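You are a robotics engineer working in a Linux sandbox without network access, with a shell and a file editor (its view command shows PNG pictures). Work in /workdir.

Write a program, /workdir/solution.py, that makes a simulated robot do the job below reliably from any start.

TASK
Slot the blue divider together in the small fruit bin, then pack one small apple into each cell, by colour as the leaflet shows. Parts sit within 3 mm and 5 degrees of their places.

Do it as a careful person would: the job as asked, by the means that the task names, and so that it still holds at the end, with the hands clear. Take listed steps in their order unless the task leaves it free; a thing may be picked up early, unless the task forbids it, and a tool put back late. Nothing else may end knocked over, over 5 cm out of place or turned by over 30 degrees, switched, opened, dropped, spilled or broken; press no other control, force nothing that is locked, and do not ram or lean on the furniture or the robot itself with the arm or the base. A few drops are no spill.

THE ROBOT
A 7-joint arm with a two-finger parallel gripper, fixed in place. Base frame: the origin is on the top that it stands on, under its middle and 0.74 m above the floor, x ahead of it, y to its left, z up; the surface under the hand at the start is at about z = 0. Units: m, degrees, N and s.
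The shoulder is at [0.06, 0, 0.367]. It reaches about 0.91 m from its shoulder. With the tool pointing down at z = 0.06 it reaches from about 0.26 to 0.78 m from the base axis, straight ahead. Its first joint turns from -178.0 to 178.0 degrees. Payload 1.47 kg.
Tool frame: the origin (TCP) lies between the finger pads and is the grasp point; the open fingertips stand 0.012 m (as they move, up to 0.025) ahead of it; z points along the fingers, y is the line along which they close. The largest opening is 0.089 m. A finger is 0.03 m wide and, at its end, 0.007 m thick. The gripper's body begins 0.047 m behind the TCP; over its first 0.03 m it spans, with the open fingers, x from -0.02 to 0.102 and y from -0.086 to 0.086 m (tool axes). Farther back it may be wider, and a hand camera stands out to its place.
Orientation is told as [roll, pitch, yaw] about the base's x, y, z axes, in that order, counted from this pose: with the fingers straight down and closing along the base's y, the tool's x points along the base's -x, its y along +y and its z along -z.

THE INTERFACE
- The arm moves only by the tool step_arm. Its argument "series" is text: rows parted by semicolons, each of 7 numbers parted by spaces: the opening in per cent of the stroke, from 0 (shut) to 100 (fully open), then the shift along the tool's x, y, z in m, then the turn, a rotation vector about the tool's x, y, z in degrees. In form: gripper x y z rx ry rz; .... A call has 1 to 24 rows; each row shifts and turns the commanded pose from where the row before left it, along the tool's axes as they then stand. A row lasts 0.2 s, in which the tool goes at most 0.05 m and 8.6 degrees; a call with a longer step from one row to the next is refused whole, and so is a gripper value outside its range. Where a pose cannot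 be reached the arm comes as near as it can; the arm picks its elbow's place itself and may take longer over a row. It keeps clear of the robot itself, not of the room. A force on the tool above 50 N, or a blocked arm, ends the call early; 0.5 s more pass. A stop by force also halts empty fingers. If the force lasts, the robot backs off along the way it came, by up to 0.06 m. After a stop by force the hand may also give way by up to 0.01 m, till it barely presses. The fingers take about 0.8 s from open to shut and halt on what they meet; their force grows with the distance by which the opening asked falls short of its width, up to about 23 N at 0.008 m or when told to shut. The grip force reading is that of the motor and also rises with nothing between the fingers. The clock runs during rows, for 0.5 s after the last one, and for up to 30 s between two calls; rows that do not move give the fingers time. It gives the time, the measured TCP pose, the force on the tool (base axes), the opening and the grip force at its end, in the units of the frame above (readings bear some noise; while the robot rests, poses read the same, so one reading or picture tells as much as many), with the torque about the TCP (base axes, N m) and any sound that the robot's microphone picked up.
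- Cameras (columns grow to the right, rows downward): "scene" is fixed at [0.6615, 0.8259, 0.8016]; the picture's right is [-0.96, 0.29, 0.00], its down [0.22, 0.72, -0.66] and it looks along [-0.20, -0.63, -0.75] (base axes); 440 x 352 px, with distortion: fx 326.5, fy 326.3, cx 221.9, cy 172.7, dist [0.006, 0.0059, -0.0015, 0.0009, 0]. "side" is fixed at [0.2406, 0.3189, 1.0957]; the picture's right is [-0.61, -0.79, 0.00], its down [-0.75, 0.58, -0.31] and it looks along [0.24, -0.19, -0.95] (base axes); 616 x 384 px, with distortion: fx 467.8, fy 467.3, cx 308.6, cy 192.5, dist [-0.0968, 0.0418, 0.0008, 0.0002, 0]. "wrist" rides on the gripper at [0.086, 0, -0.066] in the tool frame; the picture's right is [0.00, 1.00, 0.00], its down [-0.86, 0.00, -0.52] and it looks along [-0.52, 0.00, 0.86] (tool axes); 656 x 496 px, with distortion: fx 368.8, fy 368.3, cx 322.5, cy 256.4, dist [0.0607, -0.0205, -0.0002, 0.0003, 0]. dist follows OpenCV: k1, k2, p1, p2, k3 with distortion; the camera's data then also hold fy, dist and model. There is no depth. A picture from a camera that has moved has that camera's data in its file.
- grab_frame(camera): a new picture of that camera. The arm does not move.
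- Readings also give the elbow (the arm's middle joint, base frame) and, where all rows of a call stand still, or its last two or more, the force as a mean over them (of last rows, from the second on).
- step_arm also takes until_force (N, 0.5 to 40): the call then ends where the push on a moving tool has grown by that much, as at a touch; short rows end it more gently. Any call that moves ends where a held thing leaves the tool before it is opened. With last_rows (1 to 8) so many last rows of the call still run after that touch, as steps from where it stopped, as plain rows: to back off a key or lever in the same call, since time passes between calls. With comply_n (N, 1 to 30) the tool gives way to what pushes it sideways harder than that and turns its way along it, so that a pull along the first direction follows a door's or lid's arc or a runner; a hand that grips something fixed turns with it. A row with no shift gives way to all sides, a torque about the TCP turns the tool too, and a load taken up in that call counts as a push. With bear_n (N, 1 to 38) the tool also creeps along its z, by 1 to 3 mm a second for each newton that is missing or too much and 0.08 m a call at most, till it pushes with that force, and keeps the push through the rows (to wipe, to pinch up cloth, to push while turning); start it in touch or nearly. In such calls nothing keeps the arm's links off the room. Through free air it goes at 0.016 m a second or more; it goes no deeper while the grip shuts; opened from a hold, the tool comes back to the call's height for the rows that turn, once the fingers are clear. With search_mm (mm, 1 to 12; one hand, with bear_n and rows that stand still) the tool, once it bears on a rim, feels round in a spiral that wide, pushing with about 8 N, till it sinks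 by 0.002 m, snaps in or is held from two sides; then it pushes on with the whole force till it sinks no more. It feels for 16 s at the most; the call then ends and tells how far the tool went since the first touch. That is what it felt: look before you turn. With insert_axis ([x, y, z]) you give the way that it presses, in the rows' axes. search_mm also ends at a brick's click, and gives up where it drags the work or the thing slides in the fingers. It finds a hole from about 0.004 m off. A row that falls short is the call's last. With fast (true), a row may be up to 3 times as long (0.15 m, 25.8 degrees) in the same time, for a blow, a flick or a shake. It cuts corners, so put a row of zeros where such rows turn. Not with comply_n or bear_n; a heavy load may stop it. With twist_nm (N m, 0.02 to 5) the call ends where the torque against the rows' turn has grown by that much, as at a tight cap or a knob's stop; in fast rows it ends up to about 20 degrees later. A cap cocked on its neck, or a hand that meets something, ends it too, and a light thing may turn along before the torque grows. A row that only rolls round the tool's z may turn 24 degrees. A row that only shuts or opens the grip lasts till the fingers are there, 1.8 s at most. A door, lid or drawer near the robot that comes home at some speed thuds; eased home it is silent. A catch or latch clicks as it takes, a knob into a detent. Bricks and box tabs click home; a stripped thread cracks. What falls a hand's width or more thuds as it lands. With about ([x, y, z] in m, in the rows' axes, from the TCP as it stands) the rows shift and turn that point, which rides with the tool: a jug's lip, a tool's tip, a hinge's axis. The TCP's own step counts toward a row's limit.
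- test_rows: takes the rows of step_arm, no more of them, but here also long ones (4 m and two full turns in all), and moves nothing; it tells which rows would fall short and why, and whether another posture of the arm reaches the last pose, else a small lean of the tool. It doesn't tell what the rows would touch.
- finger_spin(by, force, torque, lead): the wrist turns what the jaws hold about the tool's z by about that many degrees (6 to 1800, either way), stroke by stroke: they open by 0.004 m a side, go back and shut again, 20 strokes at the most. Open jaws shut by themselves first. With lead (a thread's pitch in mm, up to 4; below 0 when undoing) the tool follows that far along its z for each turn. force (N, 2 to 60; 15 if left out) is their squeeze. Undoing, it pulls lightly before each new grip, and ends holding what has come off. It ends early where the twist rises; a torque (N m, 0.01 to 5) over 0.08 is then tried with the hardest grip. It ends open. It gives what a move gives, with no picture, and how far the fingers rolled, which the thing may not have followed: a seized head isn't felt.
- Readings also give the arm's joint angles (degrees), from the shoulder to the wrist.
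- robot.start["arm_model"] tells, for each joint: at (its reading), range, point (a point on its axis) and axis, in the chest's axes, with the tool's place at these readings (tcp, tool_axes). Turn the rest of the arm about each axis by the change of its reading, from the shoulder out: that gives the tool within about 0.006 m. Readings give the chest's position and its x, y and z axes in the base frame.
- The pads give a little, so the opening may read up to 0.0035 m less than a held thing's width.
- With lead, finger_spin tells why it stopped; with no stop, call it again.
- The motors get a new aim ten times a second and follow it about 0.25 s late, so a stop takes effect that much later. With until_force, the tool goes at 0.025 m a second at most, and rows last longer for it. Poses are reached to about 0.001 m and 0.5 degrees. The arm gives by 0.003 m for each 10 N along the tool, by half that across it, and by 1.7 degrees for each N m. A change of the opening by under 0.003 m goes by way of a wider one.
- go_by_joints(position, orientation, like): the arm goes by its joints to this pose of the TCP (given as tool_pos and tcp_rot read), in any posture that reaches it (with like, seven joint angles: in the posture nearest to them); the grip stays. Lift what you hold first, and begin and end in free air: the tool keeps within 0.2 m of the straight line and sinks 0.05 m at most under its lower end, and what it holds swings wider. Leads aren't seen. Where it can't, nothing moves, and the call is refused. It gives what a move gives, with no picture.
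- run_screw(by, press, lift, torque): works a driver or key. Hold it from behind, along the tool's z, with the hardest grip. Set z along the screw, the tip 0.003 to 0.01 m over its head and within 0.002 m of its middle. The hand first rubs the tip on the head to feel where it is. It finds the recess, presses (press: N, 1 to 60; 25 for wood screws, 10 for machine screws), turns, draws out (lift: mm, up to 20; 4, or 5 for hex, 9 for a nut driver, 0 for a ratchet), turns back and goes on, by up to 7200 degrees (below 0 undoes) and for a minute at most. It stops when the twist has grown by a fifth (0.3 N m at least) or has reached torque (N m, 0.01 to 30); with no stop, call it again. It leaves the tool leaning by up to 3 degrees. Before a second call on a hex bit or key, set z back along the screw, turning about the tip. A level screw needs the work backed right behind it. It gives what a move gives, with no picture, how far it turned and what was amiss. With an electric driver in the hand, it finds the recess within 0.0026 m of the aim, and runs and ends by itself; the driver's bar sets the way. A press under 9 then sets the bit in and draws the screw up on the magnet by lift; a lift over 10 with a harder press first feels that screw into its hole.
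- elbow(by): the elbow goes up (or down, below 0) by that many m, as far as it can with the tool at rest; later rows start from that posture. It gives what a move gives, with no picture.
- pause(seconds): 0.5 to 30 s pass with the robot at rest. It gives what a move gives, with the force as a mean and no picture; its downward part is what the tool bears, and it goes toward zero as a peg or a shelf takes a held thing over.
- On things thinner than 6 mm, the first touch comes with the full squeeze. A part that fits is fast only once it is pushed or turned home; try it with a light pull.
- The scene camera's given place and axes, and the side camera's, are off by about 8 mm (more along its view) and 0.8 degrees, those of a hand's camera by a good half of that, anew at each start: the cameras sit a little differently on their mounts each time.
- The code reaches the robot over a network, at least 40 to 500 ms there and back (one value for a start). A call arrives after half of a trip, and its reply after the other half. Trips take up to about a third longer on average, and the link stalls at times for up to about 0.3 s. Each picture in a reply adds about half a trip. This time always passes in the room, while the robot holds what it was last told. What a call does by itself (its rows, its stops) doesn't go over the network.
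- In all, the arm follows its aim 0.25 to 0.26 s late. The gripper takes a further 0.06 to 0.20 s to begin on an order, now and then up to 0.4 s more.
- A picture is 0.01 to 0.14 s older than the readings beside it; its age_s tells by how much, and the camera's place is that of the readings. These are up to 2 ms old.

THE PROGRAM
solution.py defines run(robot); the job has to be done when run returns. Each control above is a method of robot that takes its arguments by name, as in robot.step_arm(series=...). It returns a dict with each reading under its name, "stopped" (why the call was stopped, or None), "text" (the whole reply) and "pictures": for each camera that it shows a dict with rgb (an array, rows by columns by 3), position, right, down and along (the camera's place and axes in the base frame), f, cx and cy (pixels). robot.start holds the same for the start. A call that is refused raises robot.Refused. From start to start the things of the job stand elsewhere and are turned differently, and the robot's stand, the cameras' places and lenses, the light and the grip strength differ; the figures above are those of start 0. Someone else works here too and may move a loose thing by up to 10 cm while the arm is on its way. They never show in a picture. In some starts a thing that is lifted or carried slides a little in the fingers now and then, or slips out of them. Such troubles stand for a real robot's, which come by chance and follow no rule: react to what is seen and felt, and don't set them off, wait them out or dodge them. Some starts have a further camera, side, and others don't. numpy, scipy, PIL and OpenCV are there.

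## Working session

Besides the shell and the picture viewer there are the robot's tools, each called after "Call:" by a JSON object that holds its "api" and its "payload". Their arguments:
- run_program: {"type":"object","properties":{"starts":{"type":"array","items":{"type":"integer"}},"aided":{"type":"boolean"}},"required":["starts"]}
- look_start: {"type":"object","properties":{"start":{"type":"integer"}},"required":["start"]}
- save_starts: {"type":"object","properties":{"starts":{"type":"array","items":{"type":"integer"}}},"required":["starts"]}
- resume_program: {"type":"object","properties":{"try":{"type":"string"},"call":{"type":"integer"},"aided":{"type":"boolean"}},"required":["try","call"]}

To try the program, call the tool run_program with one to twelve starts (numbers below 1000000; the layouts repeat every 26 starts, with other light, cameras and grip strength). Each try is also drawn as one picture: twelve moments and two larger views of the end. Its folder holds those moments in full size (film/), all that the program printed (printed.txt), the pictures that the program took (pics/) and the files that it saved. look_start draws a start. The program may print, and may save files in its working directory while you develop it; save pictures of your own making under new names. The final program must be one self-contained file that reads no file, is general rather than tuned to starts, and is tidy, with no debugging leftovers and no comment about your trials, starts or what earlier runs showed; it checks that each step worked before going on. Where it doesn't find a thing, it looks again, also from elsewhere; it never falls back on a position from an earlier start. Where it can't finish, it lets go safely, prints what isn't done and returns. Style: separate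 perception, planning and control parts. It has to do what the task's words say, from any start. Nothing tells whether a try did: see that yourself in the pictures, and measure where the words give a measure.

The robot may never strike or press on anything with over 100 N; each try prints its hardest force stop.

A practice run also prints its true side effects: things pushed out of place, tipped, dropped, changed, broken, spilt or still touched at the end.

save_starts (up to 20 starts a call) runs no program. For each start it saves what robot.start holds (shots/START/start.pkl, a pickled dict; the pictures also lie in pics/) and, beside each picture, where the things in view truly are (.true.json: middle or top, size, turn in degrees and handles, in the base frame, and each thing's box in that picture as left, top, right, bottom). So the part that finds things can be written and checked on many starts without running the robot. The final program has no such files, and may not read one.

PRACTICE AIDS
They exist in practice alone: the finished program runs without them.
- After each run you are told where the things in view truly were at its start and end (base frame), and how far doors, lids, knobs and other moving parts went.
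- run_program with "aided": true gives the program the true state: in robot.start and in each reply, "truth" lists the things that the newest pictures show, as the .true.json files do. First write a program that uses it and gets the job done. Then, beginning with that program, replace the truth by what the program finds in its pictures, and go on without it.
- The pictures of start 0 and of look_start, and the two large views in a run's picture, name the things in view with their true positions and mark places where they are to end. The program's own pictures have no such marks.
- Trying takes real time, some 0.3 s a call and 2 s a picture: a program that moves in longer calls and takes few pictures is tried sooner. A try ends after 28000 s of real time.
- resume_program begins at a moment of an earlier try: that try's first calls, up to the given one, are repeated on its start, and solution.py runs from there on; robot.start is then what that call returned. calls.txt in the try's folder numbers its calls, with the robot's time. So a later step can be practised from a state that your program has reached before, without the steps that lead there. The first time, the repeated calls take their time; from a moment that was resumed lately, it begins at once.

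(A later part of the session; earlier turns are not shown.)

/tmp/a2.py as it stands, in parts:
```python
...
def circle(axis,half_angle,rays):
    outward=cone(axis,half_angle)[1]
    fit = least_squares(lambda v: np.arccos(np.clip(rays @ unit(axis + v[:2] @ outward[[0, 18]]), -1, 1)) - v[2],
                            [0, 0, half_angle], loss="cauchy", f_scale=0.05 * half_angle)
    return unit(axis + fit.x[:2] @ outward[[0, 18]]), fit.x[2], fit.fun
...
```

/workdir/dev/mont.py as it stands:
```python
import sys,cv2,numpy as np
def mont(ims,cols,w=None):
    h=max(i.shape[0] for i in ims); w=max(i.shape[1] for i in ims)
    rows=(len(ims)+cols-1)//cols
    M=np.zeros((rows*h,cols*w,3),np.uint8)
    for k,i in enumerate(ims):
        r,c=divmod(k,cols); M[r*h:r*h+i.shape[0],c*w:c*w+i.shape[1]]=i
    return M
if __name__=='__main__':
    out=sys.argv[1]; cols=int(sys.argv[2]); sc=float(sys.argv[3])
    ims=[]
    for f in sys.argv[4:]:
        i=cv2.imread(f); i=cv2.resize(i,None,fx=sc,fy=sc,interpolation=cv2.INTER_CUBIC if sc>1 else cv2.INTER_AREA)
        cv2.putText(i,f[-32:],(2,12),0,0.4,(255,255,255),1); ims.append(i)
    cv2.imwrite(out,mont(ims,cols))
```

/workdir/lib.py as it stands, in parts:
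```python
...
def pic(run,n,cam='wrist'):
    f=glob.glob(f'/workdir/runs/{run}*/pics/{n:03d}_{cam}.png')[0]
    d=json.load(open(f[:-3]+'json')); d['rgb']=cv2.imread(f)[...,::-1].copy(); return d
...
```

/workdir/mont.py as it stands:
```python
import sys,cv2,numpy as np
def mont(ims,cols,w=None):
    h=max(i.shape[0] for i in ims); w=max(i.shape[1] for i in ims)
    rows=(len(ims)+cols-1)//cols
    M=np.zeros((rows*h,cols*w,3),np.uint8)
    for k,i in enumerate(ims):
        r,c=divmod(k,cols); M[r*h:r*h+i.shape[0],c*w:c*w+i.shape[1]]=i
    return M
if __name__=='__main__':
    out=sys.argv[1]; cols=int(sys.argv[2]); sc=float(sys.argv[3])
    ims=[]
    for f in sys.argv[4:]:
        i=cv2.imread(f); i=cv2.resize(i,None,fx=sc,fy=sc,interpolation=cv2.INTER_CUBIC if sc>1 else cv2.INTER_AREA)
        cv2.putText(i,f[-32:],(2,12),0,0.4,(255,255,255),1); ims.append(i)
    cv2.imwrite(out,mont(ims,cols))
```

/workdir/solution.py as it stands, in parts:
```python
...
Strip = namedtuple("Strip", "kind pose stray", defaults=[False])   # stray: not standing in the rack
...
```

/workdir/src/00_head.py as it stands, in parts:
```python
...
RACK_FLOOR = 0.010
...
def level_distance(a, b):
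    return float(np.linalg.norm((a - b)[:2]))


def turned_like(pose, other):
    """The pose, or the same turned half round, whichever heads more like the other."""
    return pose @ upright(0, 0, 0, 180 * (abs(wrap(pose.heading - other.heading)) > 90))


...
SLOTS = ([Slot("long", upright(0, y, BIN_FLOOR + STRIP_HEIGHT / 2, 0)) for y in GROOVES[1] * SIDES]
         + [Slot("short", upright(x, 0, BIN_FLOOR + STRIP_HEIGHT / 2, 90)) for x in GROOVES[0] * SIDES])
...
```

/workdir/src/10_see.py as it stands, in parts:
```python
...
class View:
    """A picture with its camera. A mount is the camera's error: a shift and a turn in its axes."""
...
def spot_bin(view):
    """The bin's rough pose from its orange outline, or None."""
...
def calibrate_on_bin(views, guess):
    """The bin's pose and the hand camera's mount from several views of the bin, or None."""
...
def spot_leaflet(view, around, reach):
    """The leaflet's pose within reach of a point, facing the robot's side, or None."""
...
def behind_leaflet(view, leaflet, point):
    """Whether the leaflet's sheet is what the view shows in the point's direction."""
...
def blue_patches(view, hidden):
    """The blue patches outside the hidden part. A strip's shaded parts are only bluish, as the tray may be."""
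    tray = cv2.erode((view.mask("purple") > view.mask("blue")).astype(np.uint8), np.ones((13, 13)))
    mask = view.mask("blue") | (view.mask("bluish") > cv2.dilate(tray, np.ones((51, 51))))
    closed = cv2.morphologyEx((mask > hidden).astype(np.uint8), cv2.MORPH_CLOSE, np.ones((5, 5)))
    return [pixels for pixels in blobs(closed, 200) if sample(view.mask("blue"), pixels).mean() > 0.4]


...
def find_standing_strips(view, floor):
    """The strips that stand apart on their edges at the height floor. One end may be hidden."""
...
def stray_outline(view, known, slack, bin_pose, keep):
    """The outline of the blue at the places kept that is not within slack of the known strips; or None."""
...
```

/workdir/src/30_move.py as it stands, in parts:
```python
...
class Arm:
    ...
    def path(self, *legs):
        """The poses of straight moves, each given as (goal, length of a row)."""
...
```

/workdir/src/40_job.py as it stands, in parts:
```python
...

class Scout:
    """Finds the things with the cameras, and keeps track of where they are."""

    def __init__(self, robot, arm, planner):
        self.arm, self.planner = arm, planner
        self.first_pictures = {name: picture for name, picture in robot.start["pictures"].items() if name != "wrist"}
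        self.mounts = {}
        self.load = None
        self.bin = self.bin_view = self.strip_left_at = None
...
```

```bash
cd /workdir && python3 - <<'EOF'
import re
s=open('src/40_job.py').read()
i=s.index('class Scout'); j=s.index('class ',i+10)
print(s[i:j])
EOF
```

```text
class Scout:
    """Finds the things with the cameras, and keeps track of where they are."""

    def __init__(self, robot, arm, planner):
        self.arm, self.planner = arm, planner
        self.first_pictures = {name: picture for name, picture in robot.start["pictures"].items() if name != "wrist"}
        self.mounts = {}
        self.load = None
        self.bin = self.bin_view = self.strip_left_at = None
        self.racked, self.rack_slots, self.filled_slots = [], [], []
        self.sightings = []

    # ---- looking ---------------------------------------------------------------------

    def travel(self, goal):
        """Moves the tool to the goal through free air. An arm that gets in its own way is set upright first."""
        opening = round(self.arm.width, 3) if self.load else self.arm.opening
        for _ in range(2):
            poses = self.planner.route(self.arm.aim, goal, opening, self.load and self.load.points)
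            if self.arm.send(poses + poses[-1:]):
                return
            if "blocked" not in self.arm.stopped:
                break
            note("!! BLOCKED", self.arm.joints, to_polar(self.arm.pose))
            self.get_ready()
        raise Setback("the arm stopped: %s" % self.arm.stopped)

    def get_ready(self):
        """Takes the arm up into the open air, with its elbow upright."""
        ready = ready_pose(self.arm.pose)
        self.arm.send(self.arm.path((self.arm.pose.at_height(ready.p[2]), 0.04)))
        self.arm.take_posture(ready, self.planner.posture(ready))

    def look(self, camera="wrist"):
        return View(self.arm.picture(camera), self.mounts.get(camera))

    def look_at(self, target, distance, near=None, **wishes):
        if self.load:
            wishes.update(opening=self.arm.width, load=self.load.points)
        else:
            self.arm.opening = OPEN
        goal = self.planner.view_pose(target, distance, near or self.arm.aim, **wishes)
        self.travel(goal)
        if not self.load:
            self.straighten_elbow(goal)
        return self.look()

    def straighten_elbow(self, here):
        """Swings the elbow upright if it has strayed: here, or in the open air if there is no room here."""
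        posture = self.planner.posture(here)
        note("  joints", self.arm.joints - posture)
        if np.abs(posture - self.arm.joints).max() > 20 and self.planner.can_swing(self.arm.joints, posture):
            self.arm.take_posture(here, posture)
        if np.abs(posture - self.arm.joints).max() > 60:
            note("!! POSTURE")
            self.travel(ready_pose(here))
            self.get_ready()
            self.travel(here)
            note("  joints after", self.arm.joints - posture)

    def wide_views(self, last_place):
        """Ever more views in which to search for a thing."""
        if last_place is None:
            yield from (View(picture, self.mounts.get(name)) for name, picture in self.first_pictures.items())
        else:
            with contextlib.suppress(Setback):
                yield self.look_at(last_place, 0.45)
        yield from (self.look(name) for name in self.first_pictures)
        for radius, slant, azimuths in ((0.40, 0, (0, 45, 90, -45, -90)), (0.70, 0.7, (-75, -45, -15, 15, 45, 75))):
            for around in azimuths:
                place = from_polar([around, radius, 0, 0, 0, 0]).p
                with contextlib.suppress(Setback):
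                    yield self.look_at(place, 0.48, facing=unit(UP - slant * turn("z", around)[:, 0]))

    def locate(self, what, places, spot, measure):
        """What measure finds at one of the places, or else at one that spot sees in a wide view."""
        wide = (place for view in self.wide_views(places[0] if places else None) for place in spot(view)
                if in_work_area(getattr(place, "p", place)))
        for place in itertools.chain(places, wide):
            try:
                found = measure(place)
            except Setback:
                continue
            if found is not None:
                return found
        raise Unfinished("%s was not found" % what)

    # ---- the first round ---------------------------------------------------------------

    def survey(self):
        """Finds the bin, reads the leaflet and calibrates the cameras."""
        self.get_ready()
        self.bin = self.locate("the bin", [], self.bin_places, self.rough_bin)
        self.align_fixed_cameras()
        leaflet_view, (plan, order) = self.locate("the leaflet", [], self.leaflet_places, self.study_leaflet)
        self.bin, self.mounts["wrist"] = self.locate("the bin", [self.bin.p], self.bin_places, self.calibrate)
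        self.align_fixed_cameras()
        leaflet_view.set_mount(self.mounts["wrist"])
        self.planner.leaflet = spot_leaflet(leaflet_view, self.planner.leaflet.p, 0.025) or self.planner.leaflet
        self.planner.leaflet_margin = 0.002
        self.bin = turned_like(self.bin, self.planner.leaflet)
        note("bin", self.bin.p, self.bin.heading, self.mounts["wrist"], "leaflet", self.planner.leaflet.apply([0, 0.1025, 0]), "".join(c[0] for c in plan.values()), order)
        return plan, order

    def align_fixed_cameras(self):
        for name, picture in self.first_pictures.items():
            self.mounts[name] = align_on_bin(View(picture), self.bin)

    def bin_places(self, view):
        pose = spot_bin(view)
        return [] if pose is None else [pose.p]

    def rough_bin(self, place):
        return spot_bin(self.look_at(place + BIN_RIM * UP, 0.38))

    def calibrate(self, place):
        """The bin's pose and the hand camera's mount, from views round, beside and close over it."""
        side = np.sign(to_polar(self.arm.aim)[3]) or 1.0
        views, rough = [], None
        for wrist, distance, aside in ((90, 0.36, 0), (90, 0.33, 0.12), (90, 0.33, -0.12), (90, 0.2, 0),
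                                       (-90, 0.2, 0), (-90, 0.33, 0.12), (-90, 0.33, -0.12)):
            near = from_polar([azimuth(place), 0.4, 0.3, side * wrist, 0, 0])
            views.append(self.look_at(place + BIN_RIM * UP + aside * near.R[:, 1], distance, near,
                                      turn_cost=0.1, lean_cost=0.3 if distance < 0.25 else 0.03))
            rough = rough or spot_bin(views[0])
            if rough is None:
                return None
            place = rough.p
        return calibrate_on_bin(views, rough)

    def leaflet_places(self, view):
        pose = spot_leaflet(view, self.bin.p, 0.5)
        return [] if pose is None else [pose]

    def study_leaflet(self, rough):
        """A view of the leaflet from the front and what it says; the planner learns its place."""
        self.planner.leaflet, self.planner.leaflet_margin = rough, 0.04
        view = self.look_at(rough.apply(on_sheet([0.03, 0.14])), 0.38, facing=rough.R @ np.cross(*on_sheet(np.eye(2))))
        self.planner.leaflet, self.planner.leaflet_margin = spot_leaflet(view, rough.p, 0.15), 0.015
        reading = self.planner.leaflet and read_leaflet(view, self.planner.leaflet)
        return reading and (view, reading)

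    # ---- the things, as they are now -----------------------------------------------------

    def inspect_bin(self):
        def measure(place):
            view = self.look_at(place * [1, 1, 0] + BIN_RIM * UP, 0.31)
            pose = fit_bin(view, self.bin)
            if pose is None:
                rough = spot_bin(view)
                pose = rough and fit_bin(view, turned_like(rough, self.bin).at_height(self.bin.p[2]))
            return pose and (pose, view)

        before = self.bin  # DEV
        self.bin, self.bin_view = self.locate("the bin", [self.bin.p], self.bin_places, measure)
        note("bin moved", before.local(self.bin.p) * 1000, round(self.bin.heading - before.heading, 2))

    def packed_apples(self):
        """The apples in the bin by their cells: from the last look at it, and closer ones where in doubt."""
        packed = self.apples_by_cell(self.bin_view)
        for cell in CELLS:
            if cell not in packed and not cell_is_empty(self.bin_view, self.bin, cell):
                note("closer look at", cell)
                packed = {**self.apples_by_cell(self.look_at(self.bin.apply(cell_middle(cell)), 0.22)), **packed}
        return packed

    def apples_by_cell(self, view):
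        apples = find_apples(view, self.bin.p[2] + BIN_FLOOR + APPLE_MIDDLE)
        apples.sort(key=lambda apple: len(apple.outline))
        return {cell_at(self.bin.local(apple.middle)): apple for apple in apples if self.in_bin(apple.middle)}

    def packed_apple(self, apple):
        """A packed apple, measured from right above."""
        view = self.look_at(apple.middle, 0.2)
        return measure_apple(view, apple.colour, apple.middle, finely=True) if bin_is_there(view, self.bin) else None

    def in_bin(self, points):
        return (np.abs(self.bin.local(points)[..., :2]) < BIN_OUTER).all(-1)

    def on_leaflet(self, view, point):
        return behind_leaflet(view, self.planner.leaflet, point)

    def strips_in_place(self):
        return self.racked + [Strip(slot.kind, self.bin @ slot.pose) for slot in self.filled_slots]

    def fixtures(self):
        """Points on the bin, on the rack and on the strips that are in place."""
        strips = [strip.pose.apply(strip_face(strip.kind)) for strip in self.strips_in_place()]
        rack = [slot.apply(rack_slot()) for slot in self.rack_slots]
        return np.vstack([self.bin.apply(bin_surface()), *rack, *strips])

    def clutter(self):
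        """Points on the fixtures, on the racked strips however they may have come to lean, and on the apples."""
        leaning = [(strip.pose @ rolled(lean - roll_of(strip.pose), -0.005)).apply(strip_face(strip.kind))
                   for strip in self.racked for lean in RACK_PLAY * SIDES]
        ball = APPLE_RADIUS * grid([-0.7, 0, 0.7], [-0.7, 0, 0.7], [0, 1.2])
        return np.vstack([self.fixtures(), *leaning, *[apple.middle + ball for apple in self.sightings]])

    def racked_strips(self, view):
        """The strips that the view shows standing in the rack; they are remembered for later."""
        strips = find_standing_strips(view, self.bin.p[2] + RACK_FLOOR)
        strips = [strip for strip in strips if not self.in_bin(strip.pose.p)]
        self.racked = [strip for strip in self.racked if not strip_is_gone(view, strip)]
        for strip in strips:
            self.forget_strip(strip)
            offsets = np.abs([strip.pose.local(slot.p) for slot in self.rack_slots] or np.zeros((0, 3)))
            if (offsets[:, 0] > 0.015).any():
                self.rack_slots = []
            if not self.rack_slots or offsets[:, 1].min() > 0.015:
                self.rack_slots.append(upright(*strip.pose.p, strip.pose.heading))
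        self.racked += strips
        note("strips", [(s.kind, s.pose.p, round(float(s.pose.heading), 1), round(roll_of(s.pose))) for s in strips])
        return strips

    def forget_strip(self, strip):
        self.racked = [other for other in self.racked if abs(strip.pose.local(other.pose.p)[1]) > 0.025]

    def stray_strip(self, kind, view, place):
        """The strip of the kind that has fallen near the place, if the view shows one; else None."""
        def outline(view, place, reach, slack):
            def keep(point):
                return level_distance(point, place) < reach and not self.on_leaflet(view, point)

            return stray_outline(view, self.strips_in_place(), slack, self.bin, keep)

        first = outline(view, place, 0.25, 0.006)
        if first is None:
            return None
        rough = stray_place(first)
        views = [self.look_at(rough.p, 0.34, facing=unit(UP + slant * rough.R[:, 1])) for slant in (0, -0.4, 0.4)]
        for seen in [view] + views:
            self.loose_apples(seen)
            self.racked_strips(seen)
        for slack in (0.006, 0.010, 0.014):
            strip = fit_stray_strip(list(filter(None, [outline(seen, rough.p, 0.15, slack) for seen in views])), kind)
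            if strip:
                return strip
        return None

    def find_strip(self, kind):
        """The next strip of the kind: one that fell or was laid down, or else the nearest in the rack."""
        def spot(view):
            def keep(points):
                near = (np.linalg.norm(points - self.bin.p, axis=1) < 0.6) & in_work_area(points)
                return near & ~self.in_bin(points) & [not self.on_leaflet(view, point) for point in points]

            place = spot_colour(view, "blue", RACK_FLOOR + STRIP_HEIGHT / 2, keep)
            return [] if place is None else [place]

        def measure(place):
            for distance in (0.37, 0.44):
                view = self.look_at(place, distance)
                wanted = [strip for strip in self.racked_strips(view) if strip.kind == kind]
                if self.strip_left_at is not None or (not wanted and distance > 0.4):
                    stray = self.stray_strip(kind, view, place)
                    if stray:
                        return stray
                if wanted:
                    return min(wanted, key=lambda strip: np.linalg.norm(strip.pose.p[:2] - SHOULDER))
                place = ([spotted for spotted in spot(view) if level_distance(spotted, place) < 0.25] + [place])[0]
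            return None

        places = [] if self.strip_left_at is None else [self.strip_left_at]
        if self.rack_slots:
            in_rack = [strip.pose for strip in self.racked] or self.rack_slots
            places += [np.mean([pose.p for pose in in_rack], axis=0), self.bin.p]
        return self.locate("a %s strip" % kind, places, spot, measure)

    def loose_apples(self, view):
        """The apples outside the bin in the view; they are remembered for later."""
        apples = [apple for apple in find_apples(view, self.bin.p[2] + TRAY_FLOOR + APPLE_MIDDLE)
                  if not self.in_bin(apple.middle) and not self.on_leaflet(view, apple.middle)]
        for apple in apples:
            self.forget_apple_at(apple.middle)
        self.sightings += apples
        return apples

    def forget_apple_at(self, place):
        self.sightings = [apple for apple in self.sightings if level_distance(apple.middle, place) > 0.04]

    def find_apple(self, colour):
        """An apple of the colour outside the bin, measured from right above, and its neighbours."""
        def nearest_first(apples):
            places = [apple.middle for apple in apples if apple.colour == colour]
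            return sorted(places, key=lambda place: level_distance(place, self.bin.p))

        def measure(place):
            for _ in range(3):
                self.forget_apple_at(place)
                seen = self.loose_apples(self.look_at(place, 0.2))
                wanted = [apple for apple in seen if apple.colour == colour]
                if not wanted:
                    return None
                apple = min(wanted, key=lambda apple: level_distance(apple.middle, place))
                if level_distance(apple.middle, place) < 0.025:
                    return apple, [other for other in self.sightings if other is not apple]
                place = apple.middle
            return None

        return self.locate("a %s apple" % colour, nearest_first(self.sightings),
                           lambda view: nearest_first(self.loose_apples(view)), measure)
```

```bash
cd /workdir && sed -n 1,165p src/10_see.py; sed -n 286,540p src/10_see.py
```

```text
# ======================================================================================
# Perception
# ======================================================================================

DBG, SIZES = [], []  # DEV
Strip = namedtuple("Strip", "kind pose stray", defaults=[False])   # stray: not standing in the rack
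Apple = namedtuple("Apple", "colour middle outline")   # outline: level offsets from the middle


def colour_mask(rgb, colour):
    r, g, b = np.moveaxis(np.asarray(rgb, np.float32) + 1.0, -1, 0)
    if colour == "orange":
        return (g > 0.40 * r) & (g < 0.77 * r + 25 * (r > 250)) & (b < 0.62 * g) & (b < 0.45 * r) & (r > 60)
    if colour == "red":
        return (g < 0.52 * r) & (b > 0.62 * g) & (b < 0.6 * r) & (r > 45)
    if colour == "yellow":
        not_orange = (g > 0.75 * r + 22 * (r > 250)) | ((g > 0.49 * r + 0.84 * b) & (g > 0.64 * r))
        return not_orange & (g < 1.12 * r) & (b < 0.57 * g) & (r > 75)
    if colour == "green":
        return (g > 1.12 * r) & (b < 0.6 * g) & (g > 55)
    if colour == "blue":
        deep = (b > 1.9 * r) & (b > 1.45 * g) & (b > 40)
        return deep | ((b > 1.25 * r) & (b > 1.25 * g) & (g > 0.96 * r) & (b > 125))
    if colour == "bluish":
        return ((b > 1.3 * r + 3) & (b > 1.3 * g + 3)) | colour_mask(rgb, "blue")
    if colour == "purple":
        return (b > 1.3 * g + 3) & (r > g)
    raise ValueError(colour)


class View:
    """A picture with its camera. A mount is the camera's error: a shift and a turn in its axes."""

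    def __init__(self, picture, mount=None):
        self.rgb = np.asarray(picture["rgb"], np.float32)
        self.smooth = cv2.GaussianBlur(self.rgb, (0, 0), 0.8)
        self.size = np.array(self.rgb.shape[1::-1])
        self.focal = np.array([picture["f"], picture.get("fy", picture["f"])], float)
        self.centre = np.array([picture["cx"], picture["cy"]], float)
        self.distortion = np.array(picture.get("dist", np.zeros(5)), float)
        axes = np.column_stack([picture["right"], picture["down"], picture["along"]])
        self.told = Pose(np.array(picture["position"], float), Rotation.from_matrix(axes).as_matrix())
        self.set_mount(np.zeros(6) if mount is None else mount)
        self._masks = {}

    def set_mount(self, mount):
        self.camera = self.told @ Pose(mount[:3], turn_by(mount[3:]))

    def mask(self, colour):
        if colour not in self._masks:
            self._masks[colour] = colour_mask(self.smooth, colour)
        return self._masks[colour]

    def project(self, points):
        seen = self.camera.local(points)
        x, y = np.moveaxis(np.clip(seen[..., :2] / np.maximum(seen[..., 2:], 1e-4), -1.5, 1.5), -1, 0)
        k1, k2, p1, p2, k3 = self.distortion
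        rr = x * x + y * y
        gain = 1 + rr * (k1 + rr * (k2 + rr * k3))
        bent = [x * gain + 2 * p1 * x * y + p2 * (rr + 2 * x * x),
                y * gain + 2 * p2 * x * y + p1 * (rr + 2 * y * y)]
        return np.stack(bent, -1) * self.focal + self.centre

    def rays(self, pixels):
        flat = (np.asarray(pixels, float).reshape(-1, 1, 2) - self.centre) / self.focal
        straight = cv2.undistortPoints(flat, np.eye(3), self.distortion)[:, 0]
        return unit(np.column_stack([straight, np.ones(len(straight))])) @ self.camera.R.T

    def on_level(self, pixels, z):
        """Where the pixels' rays meet the height z; far away for rays that never do."""
        rays = self.rays(pixels)
        return self.camera.p + rays * ((z - self.camera.p[2]) / np.minimum(rays[:, 2:], -1e-3))

    def inside(self, pixels, margin=0):
        return ((pixels >= margin) & (pixels <= self.size - 1 - margin)).all(-1)

    def unbent(self, points):
        """Where the points would be in a picture without distortion."""
        seen = self.camera.local(points)
        return self.focal * seen[..., :2] / np.maximum(seen[..., 2:], 1e-4)

    def plate(self):
        """The part of the picture that the robot's plate may take up."""
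        rows, columns = np.arange(0, self.size[1], 4), np.arange(0, self.size[0], 4)
        pixels = grid(rows, columns)[:, ::-1] + 1.5
        gaps = [box_distance(self.on_level(pixels, z), PLATE) for z in np.linspace(PLATE[0][2], PLATE[1][2], 5)]
        gaps = np.min(gaps, axis=0).reshape(len(rows), len(columns))
        return cv2.resize(gaps, tuple(self.size.tolist())) < 0.008

    def pixels_per_metre(self, point):
        return self.focal[0] / max(self.camera.local(point)[2], 1e-3)

    def share(self, colour, points):
        """The share of the points in view that show the colour; None if most are out of view."""
        pixels = self.project(points)
        seen = self.inside(pixels)
        return float(sample(self.mask(colour), pixels[seen]).mean()) if seen.mean() > 0.5 else None


def sample(image, pixels):
    return map_coordinates(np.asarray(image, np.float32), [pixels[..., 1], pixels[..., 0]],
                           order=1, mode="nearest")


def blobs(mask, least_area):
    """The pixels of each connected patch of the mask, largest first."""
    _, labels, stats, _ = cv2.connectedComponentsWithStats(mask.astype(np.uint8))
    areas = stats[1:, cv2.CC_STAT_AREA]
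    return [np.argwhere(labels == i + 1)[:, ::-1].astype(float)
            for i in np.argsort(-areas) if areas[i] >= least_area]


def find_edges(view, channel, pixels, normals, reach, least_step):
    """Where the channel falls most steeply along each normal, and whether that is a clear edge."""
    offsets = np.arange(-reach - 1, reach + 1.01, 0.25)
    lines = pixels[:, None] + offsets[None, :, None] * normals[:, None]
    profile = sample(channel, lines)
    fall = profile[:, :-8] - profile[:, 8:]
    best = fall.argmax(1)
    rows = np.arange(len(best))
    near = np.abs(np.arange(fall.shape[1]) - best[:, None]) <= 6
    weight = np.maximum(fall - 0.6 * fall[rows, best][:, None], 0) * near + 1e-9
    offset = (weight * offsets[4:-4]).sum(1) / weight.sum(1)
    clear = (view.inside(lines, 1).all(1) & (fall[rows, best] > least_step)
             & (best > 0) & (best < fall.shape[1] - 1))
    return pixels + offset[:, None] * normals, clear


def main_axis(points):
    return np.linalg.svd(points - points.mean(0), full_matrices=False)[2][0]


class Outline:
    """The outline of a patch of pixels, to be compared with that of a convex shape.

    Where the patch meets the picture's border or a hidden part, the shape may go on.
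    """

    def __init__(self, view, pixels, hidden, grow=0.0):
        self.view = view
        angles = np.arange(72) * np.pi / 36
        self.directions = np.column_stack([np.cos(angles), np.sin(angles)])
        seen = view.inside(pixels, 2) & (sample(cv2.dilate(hidden.astype(np.uint8), np.ones((9, 9))), pixels) == 0)
        extent = pixels @ self.directions.T
        self.extent = extent.max(0) + grow
        self.extremes = pixels[extent.argmax(0)]
        self.known = extent[~seen].max(0, initial=-np.inf) < self.extent - 6
        border = np.vstack([pixels[seen][::1 + seen.sum() // 100], self.extremes[:1]])
        self.border = view.unbent(view.camera.p + view.rays(border))

    def errors(self, corners):
        """By how many pixels the shape reaches past the patch, in each direction."""
        over = (self.view.project(corners) @ self.directions.T).max(0) - self.extent
        return np.where(self.known, over, np.minimum(over, 0))

    def border_errors(self, corners):
        """By how many pixels some of the patch's pixels lie outside the shape."""
        shape = self.view.unbent(corners)
        hull = shape[cv2.convexHull(shape.astype(np.float32), returnPoints=False)[:, 0]]
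        normals = unit((np.roll(hull, -1, 0) - hull)[:, ::-1] * [1, -1])
        return ((self.border[:, None] - hull) * normals).sum(-1).max(1)


# ---- the bin -------------------------------------------------------------------------

# ---- the leaflet ---------------------------------------------------------------------

def saturation(rgb):
    return 1 - (rgb.min(-1) + 8) / (rgb.max(-1) + 8)


def sheet_samples():
    """Points of the leaflet that are printed in colour, and points close by them that are blank."""
    square = np.array([place for place in grid(*[[-1, -0.5, 0, 0.5, 1]] * 2) if np.abs(place).max() == 1])
    pictures = ([(middle, SKETCH_SIDES) for middle in SKETCHES]
                + [(CLOSE_UP, np.diag(CLOSE_UP_HALF)), (PLAN, np.diag(PLAN_HALF))])
    printed = np.vstack([middle + size * square @ sides for middle, sides in pictures for size in (0.45, 0.88)])
    near = np.vstack([middle + 1.14 * square @ sides for middle, sides in pictures])
    margins = np.vstack([grid([-0.204, 0.204], np.linspace(0.02, 0.29, 10)),
                         grid(np.linspace(-0.19, 0.19, 14), [0.146, 0.243]), grid(np.linspace(0.08, 0.19, 5), [0.29])])
    return on_sheet(printed), on_sheet(np.vstack([near, margins]))


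class LeafletMatch:
    """How much places (x, y, heading) look like the leaflet: colour in its pictures, paper between."""

    def __init__(self, view):
        self.view = view
        colourful = np.clip((saturation(view.smooth) - 0.18) / 0.2, 0, 1)
        paper = (1 - colourful) * (view.smooth.max(-1) > 70)
        self.parts = list(zip(sheet_samples(), (colourful, paper)))

    def scores(self, places, every=1):
        c, s = np.cos(np.radians(places[:, 2:])), np.sin(np.radians(places[:, 2:]))
        score = 1.0
        for points, image in self.parts:
            x, y, z = points[::every].T
            world = np.stack([places[:, :1] + c * x - s * y, places[:, 1:2] + s * x + c * y, z + 0 * c], -1)
            pixels = self.view.project(world)
            score = score * np.where(self.view.inside(pixels), sample(image, pixels), 0.4).mean(1)
        return score


def spot_leaflet(view, around, reach):
    """The leaflet's pose within reach of a point, facing the robot's side, or None."""
    match = LeafletMatch(view)
    steps = np.arange(-reach, reach + 0.001, 0.025)
    places = grid(around[0] + steps, around[1] + steps, np.arange(-180, 180, 10))
    facing = wrap(places[:, 2] + 90 - bearing(places.T))
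    places = places[(np.abs(facing) < 70) & (np.hypot(places[:, 0], places[:, 1]) > 0.3)]
    if len(places) == 0:
        return None
    scores = np.concatenate([match.scores(part, 5) for part in np.array_split(places, 1 + len(places) // 1000)])
    scale = np.array([0.01, 0.01, 3.0])
    fits = [minimize(lambda v: -match.scores((v * scale)[None])[0], place / scale, method="Nelder-Mead",
                     options={"initial_simplex": place / scale + np.vstack([np.zeros(3), np.eye(3)]), "xatol": 0.02})
            for place in places[np.argsort(-scores)[:8]]]
    best = min(fits, key=lambda fit: fit.fun)
    x, y, heading = best.x * scale
    return upright(x, y, 0, heading) if -best.fun > 0.36 else None


def sheet_colour(view, leaflet, place, radius):
    """The apple colour that is printed at a place on the leaflet, or None."""
    points = leaflet.apply(on_sheet(place + radius * grid(*[np.linspace(-0.7, 0.7, 5)] * 2)))
    shares = {colour: view.share(colour, points) or 0.0 for colour in APPLE_COLOURS}
    colour = max(shares, key=shares.get)
    return colour if shares[colour] > 0.5 else None


def read_leaflet(view, leaflet):
    """The colour for each (column, row) of the picture "from above" and the colours' order; or None."""
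    pitch = CELL_PITCH * PLAN_HALF / BIN_OUTER
    plan = {cell: sheet_colour(view, leaflet, PLAN + pitch * cell, 0.005) for cell in CELLS}
    if None in plan.values():
        return None
    icons = [sheet_colour(view, leaflet, np.array(place), 0.007) for place in STEP_ICONS]
    return plan, list(dict.fromkeys([colour for colour in icons if colour] + list(APPLE_COLOURS)))


def behind_leaflet(view, leaflet, point):
    """Whether the leaflet's sheet is what the view shows in the point's direction."""
    right, up = on_sheet(np.eye(2))
    axes = np.array([right, up, np.cross(right, up)])
    eye, end = leaflet.local([view.camera.p, point]) @ axes.T
    if eye[2] * end[2] >= 0:
        return False
    x, y, _ = eye + (end - eye) * eye[2] / (eye[2] - end[2])
    return abs(x) < LEAFLET_WIDTH / 2 and 0 < y < LEAFLET_SHEET


# ---- the strips ----------------------------------------------------------------------

def spot_colour(view, colour, z, keep):
    """The middle of the largest gathering of a colour at the height z among the points kept."""
    pixels = np.argwhere(view.mask(colour))[:, ::-1]
    pixels = pixels[::max(1, len(pixels) // 1500)]
    if len(pixels) < 20:
        return None
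    points = view.on_level(pixels, z)
    points = points[keep(points)]
    if len(points) < 20:
        return None
    near = np.linalg.norm(points[:, None] - points[None], axis=-1) < 0.16
    return points[near[near.sum(1).argmax()]].mean(0)


def blue_outline(view, pixels, hidden):
    """A blue patch's outline, its border found to a part of a pixel."""
    patch = np.zeros(view.rgb.shape[:2], np.uint8)
    patch[pixels[:, 1].astype(int), pixels[:, 0].astype(int)] = 1
    border = np.vstack(cv2.findContours(patch, cv2.RETR_EXTERNAL, cv2.CHAIN_APPROX_NONE)[0])[:, 0].astype(float)
    soft = cv2.GaussianBlur(patch.astype(np.float32), (0, 0), 1.5)
    normals = -unit(np.column_stack([sample(np.gradient(soft, axis=a), border) for a in (1, 0)]) + 1e-9)
    edges, clear = find_edges(view, view.rgb[..., 2] - view.rgb[..., 0], border, normals, 2.5, 20)
    return Outline(view, np.where(clear[:, None], edges, border), hidden)


def blue_patches(view, hidden):
    """The blue patches outside the hidden part. A strip's shaded parts are only bluish, as the tray may be."""
    tray = cv2.erode((view.mask("purple") > view.mask("blue")).astype(np.uint8), np.ones((13, 13)))
    mask = view.mask("blue") | (view.mask("bluish") > cv2.dilate(tray, np.ones((51, 51))))
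    closed = cv2.morphologyEx((mask > hidden).astype(np.uint8), cv2.MORPH_CLOSE, np.ones((5, 5)))
    return [pixels for pixels in blobs(closed, 200) if sample(view.mask("blue"), pixels).mean() > 0.4]


def notch_contrast(view, strip):
    """By what share the blue is weaker where the strip's notches should be than beside them."""
    x, edge = NOTCHES[strip.kind]
    along = (x * SIDES[:, None] + np.linspace(-0.009, 0.009, 19)).ravel()
    pixels = view.project(strip.pose.apply(grid(along, [0], edge * np.array([0.016, 0.0175, 0.019]))))
    blue = sample(view.rgb[..., 2] - view.rgb[..., 0], pixels).reshape(2, 19, 3).mean(-1)
    beside = np.minimum(blue[:, :3].mean(1), blue[:, -3:].mean(1))
    return float(np.mean([1 - row[5:14].min() / level for row, level in zip(blue, beside) if level > 15] or 0))


def fit_strip(outlines, kind, pose_of, guesses, scales):
    """The strip that fits the outlines best, with its pose given by some numbers; and its errors."""
    def errors(v, measures=(Outline.errors, Outline.border_errors)):
        pose = pose_of(v)
        return np.concatenate([measure(outline, pose.apply(corners)) / outline.view.pixels_per_metre(pose.p)
                               for outline in outlines for measure in measures])

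    def refine(guess, loss):
        return least_squares(lambda v: np.append(errors(v), 3e-5 * (v - guess) / scales), guess,
                             loss=loss, f_scale=0.0005, x_scale=scales, max_nfev=40)

    corners = strip_corners(kind)
    fit = min((refine(refine(guess, "soft_l1").x, "cauchy") for guess in guesses), key=lambda fit: fit.cost)
    return Strip(kind, pose_of(fit.x)), np.abs(errors(fit.x, [Outline.errors]))


def find_standing_strips(view, floor):
    """The strips that stand apart on their edges at the height floor. One end may be hidden."""
    def pose_of(v):
        return upright(v[0], v[1], floor + STRIP_HEIGHT / 2, v[2]) @ rolled(v[3], -STRIP_HEIGHT / 2)

    strips = []
    for pixels in blue_patches(view, view.plate):
        points = view.on_level(pixels[::3], floor + 0.75 * STRIP_HEIGHT)
        along = main_axis(points)
        if not 0.14 < np.ptp(points @ along) < 0.33 or not view.inside(pixels, 2).all():
            continue
        outlines = [blue_outline(view, pixels, view.plate)]
        guesses = [np.array([*points.mean(0)[:2], bearing(along), lean]) for lean in (-6, 6)]
        long, short = (fit_strip(outlines, kind, pose_of, guesses, [0.001, 0.001, 0.5, 2]) for kind in STRIP_LENGTH)
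        if outlines[0].known.all():
            strip, errors = min(long, short, key=lambda fit: fit[1].max())
        else:
            strip, errors = long if notch_contrast(view, long[0]) > 0.15 else short
        DBG.append((strip, errors.max(), notch_contrast(view, long[0]), outlines[0].known.all()))  # DEV
        _, aside, above = strip.pose.local(view.camera.p)
        if errors.max() < 0.005 and abs(roll_of(strip.pose)) < 20 and abs(aside) < 0.6 * above:
            strips.append(strip)
    return strips


def stray_outline(view, known, slack, bin_pose, keep):
    """The outline of the blue at the places kept that is not within slack of the known strips; or None."""
    def pixels_of(points):
        return np.round(view.project(points.reshape(-1, 3))).astype(np.int32)

    covered = view.plate.astype(np.uint8)
    for strip in known:
        slab = strip.pose.apply(strip_face(strip.kind)[:, None] * 1.03 + grid([0], slack * SIDES, [0]))
        cv2.fillConvexPoly(covered, cv2.convexHull(pixels_of(slab)), 1)
    patches = [pixels for pixels in blue_patches(view, covered) if keep(view.on_level(pixels.mean(0), BIN_RIM / 2)[0])]
    if not patches:
        return None
    rim = np.array([[-1, -1], [-1, 1], [1, 1], [1, -1]])
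    cv2.fillPoly(covered, [pixels_of(bin_pose.apply(np.column_stack([rim * half, [BIN_RIM] * 4])))
                           for half in (BIN_INNER, BIN_OUTER)], 1)
    large = [pixels for pixels in patches if len(pixels) > 0.12 * len(patches[0])]
    return blue_outline(view, np.vstack(large), covered)


def stray_place(outline):
    """The rough middle and heading of the strip that an outline may show."""
    ends = outline.view.on_level(outline.extremes, BIN_RIM / 2)
    along = main_axis(ends)
    return upright(*(ends[(ends @ along).argmin()] + ends[(ends @ along).argmax()]) / 2, bearing(along))


def fit_stray_strip(outlines, kind):
    """The strip, in any pose, that the outlines from several views show; or None.

    Its frame is so chosen that its top edge leans or lies towards -y.
    """
    def pose_of(v):
        return Pose(v[:3], turn("z", v[3]) @ turn("y", v[4]) @ turn("x", v[5]))

    note("  known", [round(outline.known.mean(), 2) for outline in outlines])
    if len(outlines) < 2 or max(outline.known.mean() for outline in outlines) < 0.3:
        return None
    rough = stray_place(outlines[0])
    guesses = [np.array([*rough.p, rough.heading, 0, roll]) for roll in (30, 90, 150)]
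    strip, errors = fit_strip(outlines, kind, pose_of, guesses, [0.001, 0.001, 0.002, 0.5, 1, 3])
    note("  stray fit", kind, strip.pose.p, round(strip.pose.heading, 1), "pitch", round(-57.3 * strip.pose.R[2, 0], 1), "roll", round(roll_of(strip.pose), 1), np.percentile(errors, [50, 80, 100]) * 1000)
    if np.percentile(errors, 80) > 0.002 or not -0.003 < strip.pose.p[2] < 0.1:
        return None
    pose = max((strip.pose @ rolled(over) for over in (0, 180)),
               key=lambda pose: sum(notch_contrast(outline.view, Strip(kind, pose)) for outline in outlines))
    return Strip(kind, pose @ upright(0, 0, 0, 180 * (roll_of(pose) < 0)), True)


def strip_is_there(view, strip):
    """Whether a close view shows the strip's top edge where it is thought to be, and its far end if in sight."""
    def edge(along, across):
        return strip.pose.apply(grid(near_side * np.array(along), across, [STRIP_HEIGHT / 2]))

    near_side = np.sign(strip.pose.local(view.camera.p)[0])
    for past_end in (-0.012, 0.008):
        pixels = view.project(edge([-STRIP_LENGTH[strip.kind] / 2 - past_end], np.linspace(-0.005, 0.005, 11)))
        if view.inside(pixels, 2).all() and not sample(view.plate, pixels).any():
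            if sample(view.mask("bluish"), pixels).any() != (past_end < 0):
                return False
    shares = [view.share("blue", edge(np.linspace(0, 0.075, 30), [across])) or 0.0
              for across in (-0.007, -0.002, 0, 0.002, 0.007)]
    return max(shares[1:4]) > 0.8 and min(shares[::4]) < 0.3


def strip_is_gone(view, strip):
    """Whether the view shows the strip's place, but not the strip, however it may lean."""
    shares = [view.share("bluish", strip.pose.apply(grid(np.linspace(-0.1, 0.1, 21), [aside], [STRIP_HEIGHT / 4])))
              for aside in np.linspace(-0.009, 0.009, 7)]
    return None not in shares and max(shares) < 0.2


def slot_is_filled(view, bin_pose, slot):
    """Whether a strip's top edge shows as a blue line against the orange all along the slot."""
    half = STRIP_LENGTH[slot.kind] / 2 - 0.006
    along = np.concatenate([np.linspace(a, b, 20) for a, b in ((-half, -0.06), (-0.03, 0.03), (0.06, half))])
    across = [-0.007, -0.002, -0.001, 0, 0.001, 0.002, 0.007]
    pixels = view.project((bin_pose @ slot.pose).apply(grid(along, across, [STRIP_HEIGHT / 2])))
    blue = (sample(view.rgb[..., 2] - view.rgb[..., 0], pixels) > 0).reshape(3, 20, 7)
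    return (blue[..., 1:-1].any(-1) & ~blue[..., ::6].all(-1)).mean(1).min() > 0.7


# ---- the apples ----------------------------------------------------------------------
```

```bash
cd /workdir && sed -n 317,575p src/40_job.py
```

```text
class Job:
    """The steps of the job, each checked before the next."""

    def __init__(self, robot):
        self.arm = Arm(robot)
        self.planner = Planner(robot.start)
        self.scout = Scout(robot, self.arm, self.planner)
        self.centred = {}         # by cell: where its apple lay when it was found to be in the middle
        self.last_holds = {}      # by cell: how its apple was held when it was let go
        self.left = ["reading the leaflet", "the divider", "packing the apples"]

    def do(self):
        plan, order = self.scout.survey()
        self.left.pop(0)
        self.build_divider()
        self.left.pop(0)
        self.pack_apples(plan, order)
        self.left.pop(0)

    def attempt(self, step, *arguments):
        """Runs a step and gives its result; after a setback that is None, with the hand empty and clear."""
        try:
            return step(*arguments)
        except Setback as setback:
            note("SETBACK", setback)
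            print("Looking again, because %s." % setback)
            self.let_go()
            return None

    # ---- holding things ----------------------------------------------------------------

    def approach(self, grasp):
        self.planner.tried.append(grasp.pose)
        self.arm.opening = grasp.opening
        self.scout.travel(grasp.high)
        self.arm.settle(grasp.near)

    def pick_up(self, thing, grasp, points, least_width, most_width):
        """Shuts the fingers and, if what they hold is as wide as it should be, lifts it."""
        self.arm.grip(0)
        if not least_width < self.arm.width < most_width:
            note("width", self.arm.width)
            self.arm.grip(grasp.opening)
            raise Setback("the fingers missed the %s" % thing)
        in_hand = grasp.in_hand.shifted(-grasp.pose.local(self.arm.pose.p) * [1, 0, 1])
        self.scout.load = Load(in_hand, in_hand.apply(points), least_width, grasp)
        note("gripped", thing, self.arm.width, in_hand.p * 1000, "polar", to_polar(grasp.pose))
        self.scout.look()  # DEV
        legs = zip(map(self.arm.aim.shifted, grasp.lift), (0.005, 0.005, 0.02))
        self.arm.follow(self.arm.path(*legs))
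        self.scout.look()  # DEV

    def holding(self):
        return self.scout.load is not None and self.arm.width > self.scout.load.least_width

    def release(self, opening):
        self.arm.grip(opening)
        self.scout.load = None
        self.arm.follow(self.arm.path((self.arm.aim.shifted(0.04 * UP), 0.008), (self.arm.aim.shifted(0.1 * UP), 0.02)))

    def lift_clear(self):
        self.arm.send(self.arm.path((self.arm.pose.at_height(max(self.arm.pose.p[2], TRAVEL_HEIGHT)), 0.01)))

    def let_go(self):
        """Puts what is held back where it came from, or else down where it is, and lifts the hand clear."""
        self.lift_clear()
        if self.holding():
            grasp = self.scout.load.grasp
            with contextlib.suppress(Setback):
                self.scout.travel(grasp.pose.shifted(grasp.lift[-1]))
            origin = self.arm.aim.at_height(grasp.pose.p[2])
            with contextlib.suppress(Setback):
                self.arm.feel(4, (origin.shifted(0.02 * UP), 0.005), (origin.shifted(-0.005 * UP), 0.0015))
            self.arm.grip(self.arm.width + 0.01)
            self.lift_clear()
        self.scout.load = None

    def carry_to(self, placing):
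        """Carries the load to over its place in the bin; gives the tool's pose for setting it there."""
        for _ in range(3):
            goal = placing()
            self.scout.travel(goal.shifted(0.11 * UP))
            if not self.holding():
                raise Setback("it slipped out of the fingers")
            if bin_is_there(self.scout.look(), self.scout.bin):
                return goal
            note("BIN NOT THERE")
            before = self.scout.bin
            self.scout.inspect_bin()
            if level_distance(before.p, self.scout.bin.p) < 0.002:
                break
        goal = placing()
        self.scout.travel(goal.shifted(0.11 * UP))
        return goal

    def drag(self, spot, shift):
        """Presses the shut fingertips lightly on a thing's top and draws them along."""
        goal = self.planner.dragging(spot, shift)
        self.arm.opening = 0
        self.scout.travel(goal.at_height(TRAVEL_HEIGHT))
        self.arm.settle(goal.shifted(0.05 * UP))
        if self.arm.feel(2.5, (goal.shifted(0.008 * UP), 0.005), (goal.shifted(-0.012 * UP), 0.001)):
            note("!! DRAG", self.arm.error_from(goal) * [1e3, 1e3, 1e3, 1, 1, 1], shift)
            self.arm.send(self.arm.path((self.arm.aim.shifted(shift), 0.002)), bear_n=3)
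        self.lift_clear()

    # ---- the divider -------------------------------------------------------------------

    def build_divider(self):
        self.scout.inspect_bin()
        for slot in SLOTS:
            if not any(self.attempt(self.fill_slot, slot) for _ in range(2 * TRIES)):
                raise Unfinished("a %s strip could not be set into its grooves" % slot.kind)
            self.scout.filled_slots.append(slot)
            self.scout.strip_left_at = None

    def fill_slot(self, slot):
        """Takes the next step towards a strip in the slot; true once one stands all the way down in it."""
        if self.scout.strip_left_at is not None:
            self.scout.inspect_bin()
            if slot_is_filled(self.scout.bin_view, self.scout.bin, slot) and self.press_home(slot):
                return True
        strip = self.scout.find_strip(slot.kind)
        try:
            if not strip.stray:
                self.take_racked_strip(strip, slot)
            elif not self.take_stray_strip(strip, slot):
                self.lay_strip_on_corner(strip, slot)
                return False
            self.insert_strip(slot)
        finally:
            self.scout.strip_left_at = self.arm.pose.p * [1, 1, 0] + BIN_RIM / 2 * UP
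        self.scout.inspect_bin()
        return slot_is_filled(self.scout.bin_view, self.scout.bin, slot) and self.press_home(slot)

    def take_racked_strip(self, strip, slot):
        grasp = self.planner.strip_grasp(strip, self.scout.bin @ slot.pose)
        self.approach(grasp)
        if not strip_is_there(self.scout.look(), strip) and self.planner.times_tried(grasp.pose) < 2:
            raise Setback("the strip is no longer in its place")
        self.scout.forget_strip(strip)
        self.pinch_strip(strip, grasp)

    def take_stray_strip(self, strip, slot):
        """Takes it by its top edge if the fingers can get at that; false if they cannot."""
        try:
            grasp = self.planner.scoop_grasp(strip, self.scout.bin @ slot.pose, self.scout.clutter())
        except OutOfReach:
            return False
        self.approach(grasp)
        self.scout.look()  # DEV
        self.pinch_strip(strip, grasp)
        self.renew_grip(strip.kind)
        return True

    def renew_grip(self, kind):
        """Stands the held strip on the bin's rim and grips it anew, level and at the full depth."""
        in_hand = self.scout.load.in_hand
        goal = self.carry_to(lambda: self.planner.strip_placing(
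            in_hand, kind, *[chord.shifted(STRIP_HEIGHT / 2 * UP) for chord in corner_chords(self.scout.bin)]))
        self.arm.settle(goal.shifted(0.04 * UP))
        self.arm.feel(3, (goal.shifted(0.02 * UP), 0.005), (goal.shifted(-0.006 * UP), 0.0015))
        note("on rim", self.arm.error_from(goal) * [1e3, 1e3, 1e3, 1, 1, 1])
        self.arm.grip(0.008)
        self.arm.settle(goal)
        self.arm.grip(0)
        self.arm.rise(0.06)

    def pinch_strip(self, strip, grasp):
        if self.arm.feel(4 if strip.stray else 6, (grasp.pose, 0.005)):
            raise Setback("the fingers met something beside the strip")
        self.pick_up("strip", grasp, strip_corners(strip.kind), 0.001, 0.011)

    def lay_strip_on_corner(self, strip, slot):
        """Lifts a fallen strip by its long edges and lays it where a finger can get under it.

        One that leaves the fingers no room is only dragged into the open.
        """
        try:
            grasp = self.planner.edge_grasp(strip, self.scout.clutter())
        except OutOfReach:
            self.drag(strip.pose.p + STRIP_THICKNESS * UP, self.planner.freeing_shift(strip, self.scout.clutter()))
            return
        self.approach(grasp)
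        if self.arm.feel(3, (grasp.pose.shifted(-0.012 * grasp.pose.R[:, 2]), 0.005), (grasp.pose, 0.001)):
            note("touched", self.arm.error_from(grasp.pose) * [1e3, 1e3, 1e3, 1, 1, 1])
            if self.arm.error_from(grasp.pose)[2] < -0.010:
                raise Setback("the fingers met something beside the strip")
            self.arm.rise(0.001)
        self.scout.look()  # DEV
        self.pick_up("strip", grasp, strip_corners(strip.kind), 0.001, STRIP_HEIGHT + 0.004)
        goal = self.carry_to(lambda: self.planner.corner_placing(
            strip, self.scout.load.in_hand, self.scout.bin, self.scout.bin @ slot.pose, self.scout.clutter()))
        self.arm.settle(goal.shifted(0.03 * UP))
        self.arm.feel(2.5, (goal.shifted(0.008 * UP), 0.004), (goal.shifted(-0.01 * UP), 0.001))
        note("laid", self.arm.error_from(goal) * [1e3, 1e3, 1e3, 1, 1, 1], self.arm.width)
        self.release(STRIP_HEIGHT + 0.01)

    def insert_strip(self, slot):
        in_hand = self.scout.load.in_hand
        for _ in range(3):
            goal = self.carry_to(lambda: self.planner.strip_placing(in_hand, slot.kind, self.scout.bin @ slot.pose))
            try:
                goal = self.thread_strip(goal, slot)
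                break
            except Setback:
                note("THREADING", __import__("sys").exc_info()[1])
                if not self.holding():
                    raise
                self.arm.move(goal.shifted(0.11 * UP), 0.005)
                self.scout.inspect_bin()
        else:
            raise Setback("the strip did not enter its grooves")
        self.arm.feel(6, (goal.shifted(0.006 * UP), 0.004), (goal.shifted(-0.003 * UP), 0.002))
        note("inserted", self.arm.error_from(goal) * [1e3, 1e3, 1e3, 1, 1, 1])
        self.scout.look()  # DEV
        self.release(0.018)

    def thread_strip(self, goal, slot):
        """Feels the strip's ends past the rim and into their grooves; gives the goal as corrected."""
        home, height, step = self.scout.bin @ slot.pose, 0.064, 0.004
        self.arm.settle(goal.shifted(0.072 * UP))
        self.arm.probe(self.arm.aim, 8)
        free = self.arm.wrench
        for _ in range(24):
            if self.arm.probe(goal.shifted(height * UP), 8):
                raise Setback("the strip stands on something")
            push, torque = (self.arm.wrench - free) @ home.R
            torque = torque + np.cross(home.local(goal.p), push)
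            relief = strip_relief(push, torque, slot.kind, height > 0.042)
            note("  thread", round(height * 1000), push.round(1), torque.round(2), (self.arm.error_from(goal) * [1e3, 1e3, 1e3, 1, 1, 1]).round(1), relief and "RELIEF %s %.2f" % (relief.p * 1000, relief.heading))
            if relief is None:
                height -= step
                if height < 0.03:
                    return goal
            else:
                self.arm.probe(goal.shifted((height + step) * UP), 8)
                goal = home @ relief @ home.inverse() @ goal
                self.arm.probe(goal.shifted((height + step) * UP), 8)
        raise Setback("the strip's ends find no way in")

    def press_home(self, slot):
        """Presses the strip down with the shut fingers; true if it then stands on the bin's floor."""
        self.arm.opening = 0
        for places, allowed in (([0.0], 0.0015), ([-0.085, 0.085, 0.0], 0.003)):
            for along in places:
                goal = self.planner.pressing(self.scout.bin @ slot.pose @ upright(along, 0, STRIP_HEIGHT / 2, 0))
                self.scout.travel(goal.shifted(0.04 * UP))
                self.arm.feel(8, (goal.shifted(0.006 * UP), 0.005), (goal.shifted(-0.004 * UP), 0.0015))
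                height = self.arm.pose.p[2] - goal.p[2]
                note("pressed", along, round(height * 1000, 1))
                self.arm.move(goal.shifted(0.05 * UP))
            if height < allowed:
                return True
        return False

    # ---- the apples --------------------------------------------------------------------

    def pack_apples(self, plan, order):
```

```bash
cd /workdir && cat > dev/replay555.py <<'EOF'
import sys; sys.path.insert(0,'/workdir')
from lib import *
R='046_start208555'
def V(n,m=None): return View(pic(R,n),m)
cal=[V(n) for n in (17,20,22,24,28,30,33)]
rough=spot_bin(cal[0])
B,M=calibrate_on_bin(cal,rough)
L=spot_leaflet(V(12,M),B.p,0.5)
B=turned_like(B,L)
print('bin',B.p,B.heading,'mount',M,'leaflet',L.p,L.heading)
if __name__=='__main__':
  for n in (153,155,157,160,162,169,173):
    v=V(n,M)
    known=[Strip(s.kind,B@s.pose) for s in SLOTS[:2] if level_distance((B@s.pose).p,[0.425,-0.004,0])<0.02]+[s for s in find_standing_strips(V(166,M),B.p[2]+RACK_FLOOR)]
    o=stray_outline(v,known,0.006,B,lambda p: level_distance(p,[0.466,0.087,0])<0.15 and not behind_leaflet(v,L,p))
    im=v.rgb.astype(np.uint8).copy()
    pats=blue_patches(v,v.plate)
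    for p in pats: im[p[:,1].astype(int),p[:,0].astype(int)]=(255,0,255)
    if o is not None:
        for e,k in zip(o.extremes,o.known): cv2.circle(im,tuple(int(x) for x in e),3,(0,255,0) if k else (255,0,0),-1)
    cv2.imwrite(f'/tmp/o{n}.png',im[...,::-1])
    print(n,len(known),o and o.known.mean())
EOF
python3 dev/replay555.py && python3 mont.py /tmp/m.png 3 0.65 /tmp/o153.png /tmp/o155.png /tmp/o157.png /tmp/o160.png /tmp/o162.png /tmp/o173.png
```

```text
bin [ 0.4517 -0.0324 -0.0003] -136.76978188045794 mount [0.0017 0.0004 0.0053 0.3103 0.0486 0.1322] leaflet [0.6143 0.0705 0.    ] -52.7009599424928
153 3 0.5138888888888888
155 3 0.9027777777777778
157 3 0.7777777777777778
160 3 0.75
162 3 0.9166666666666666
169 3 0.9444444444444444
173 3 0.75
```

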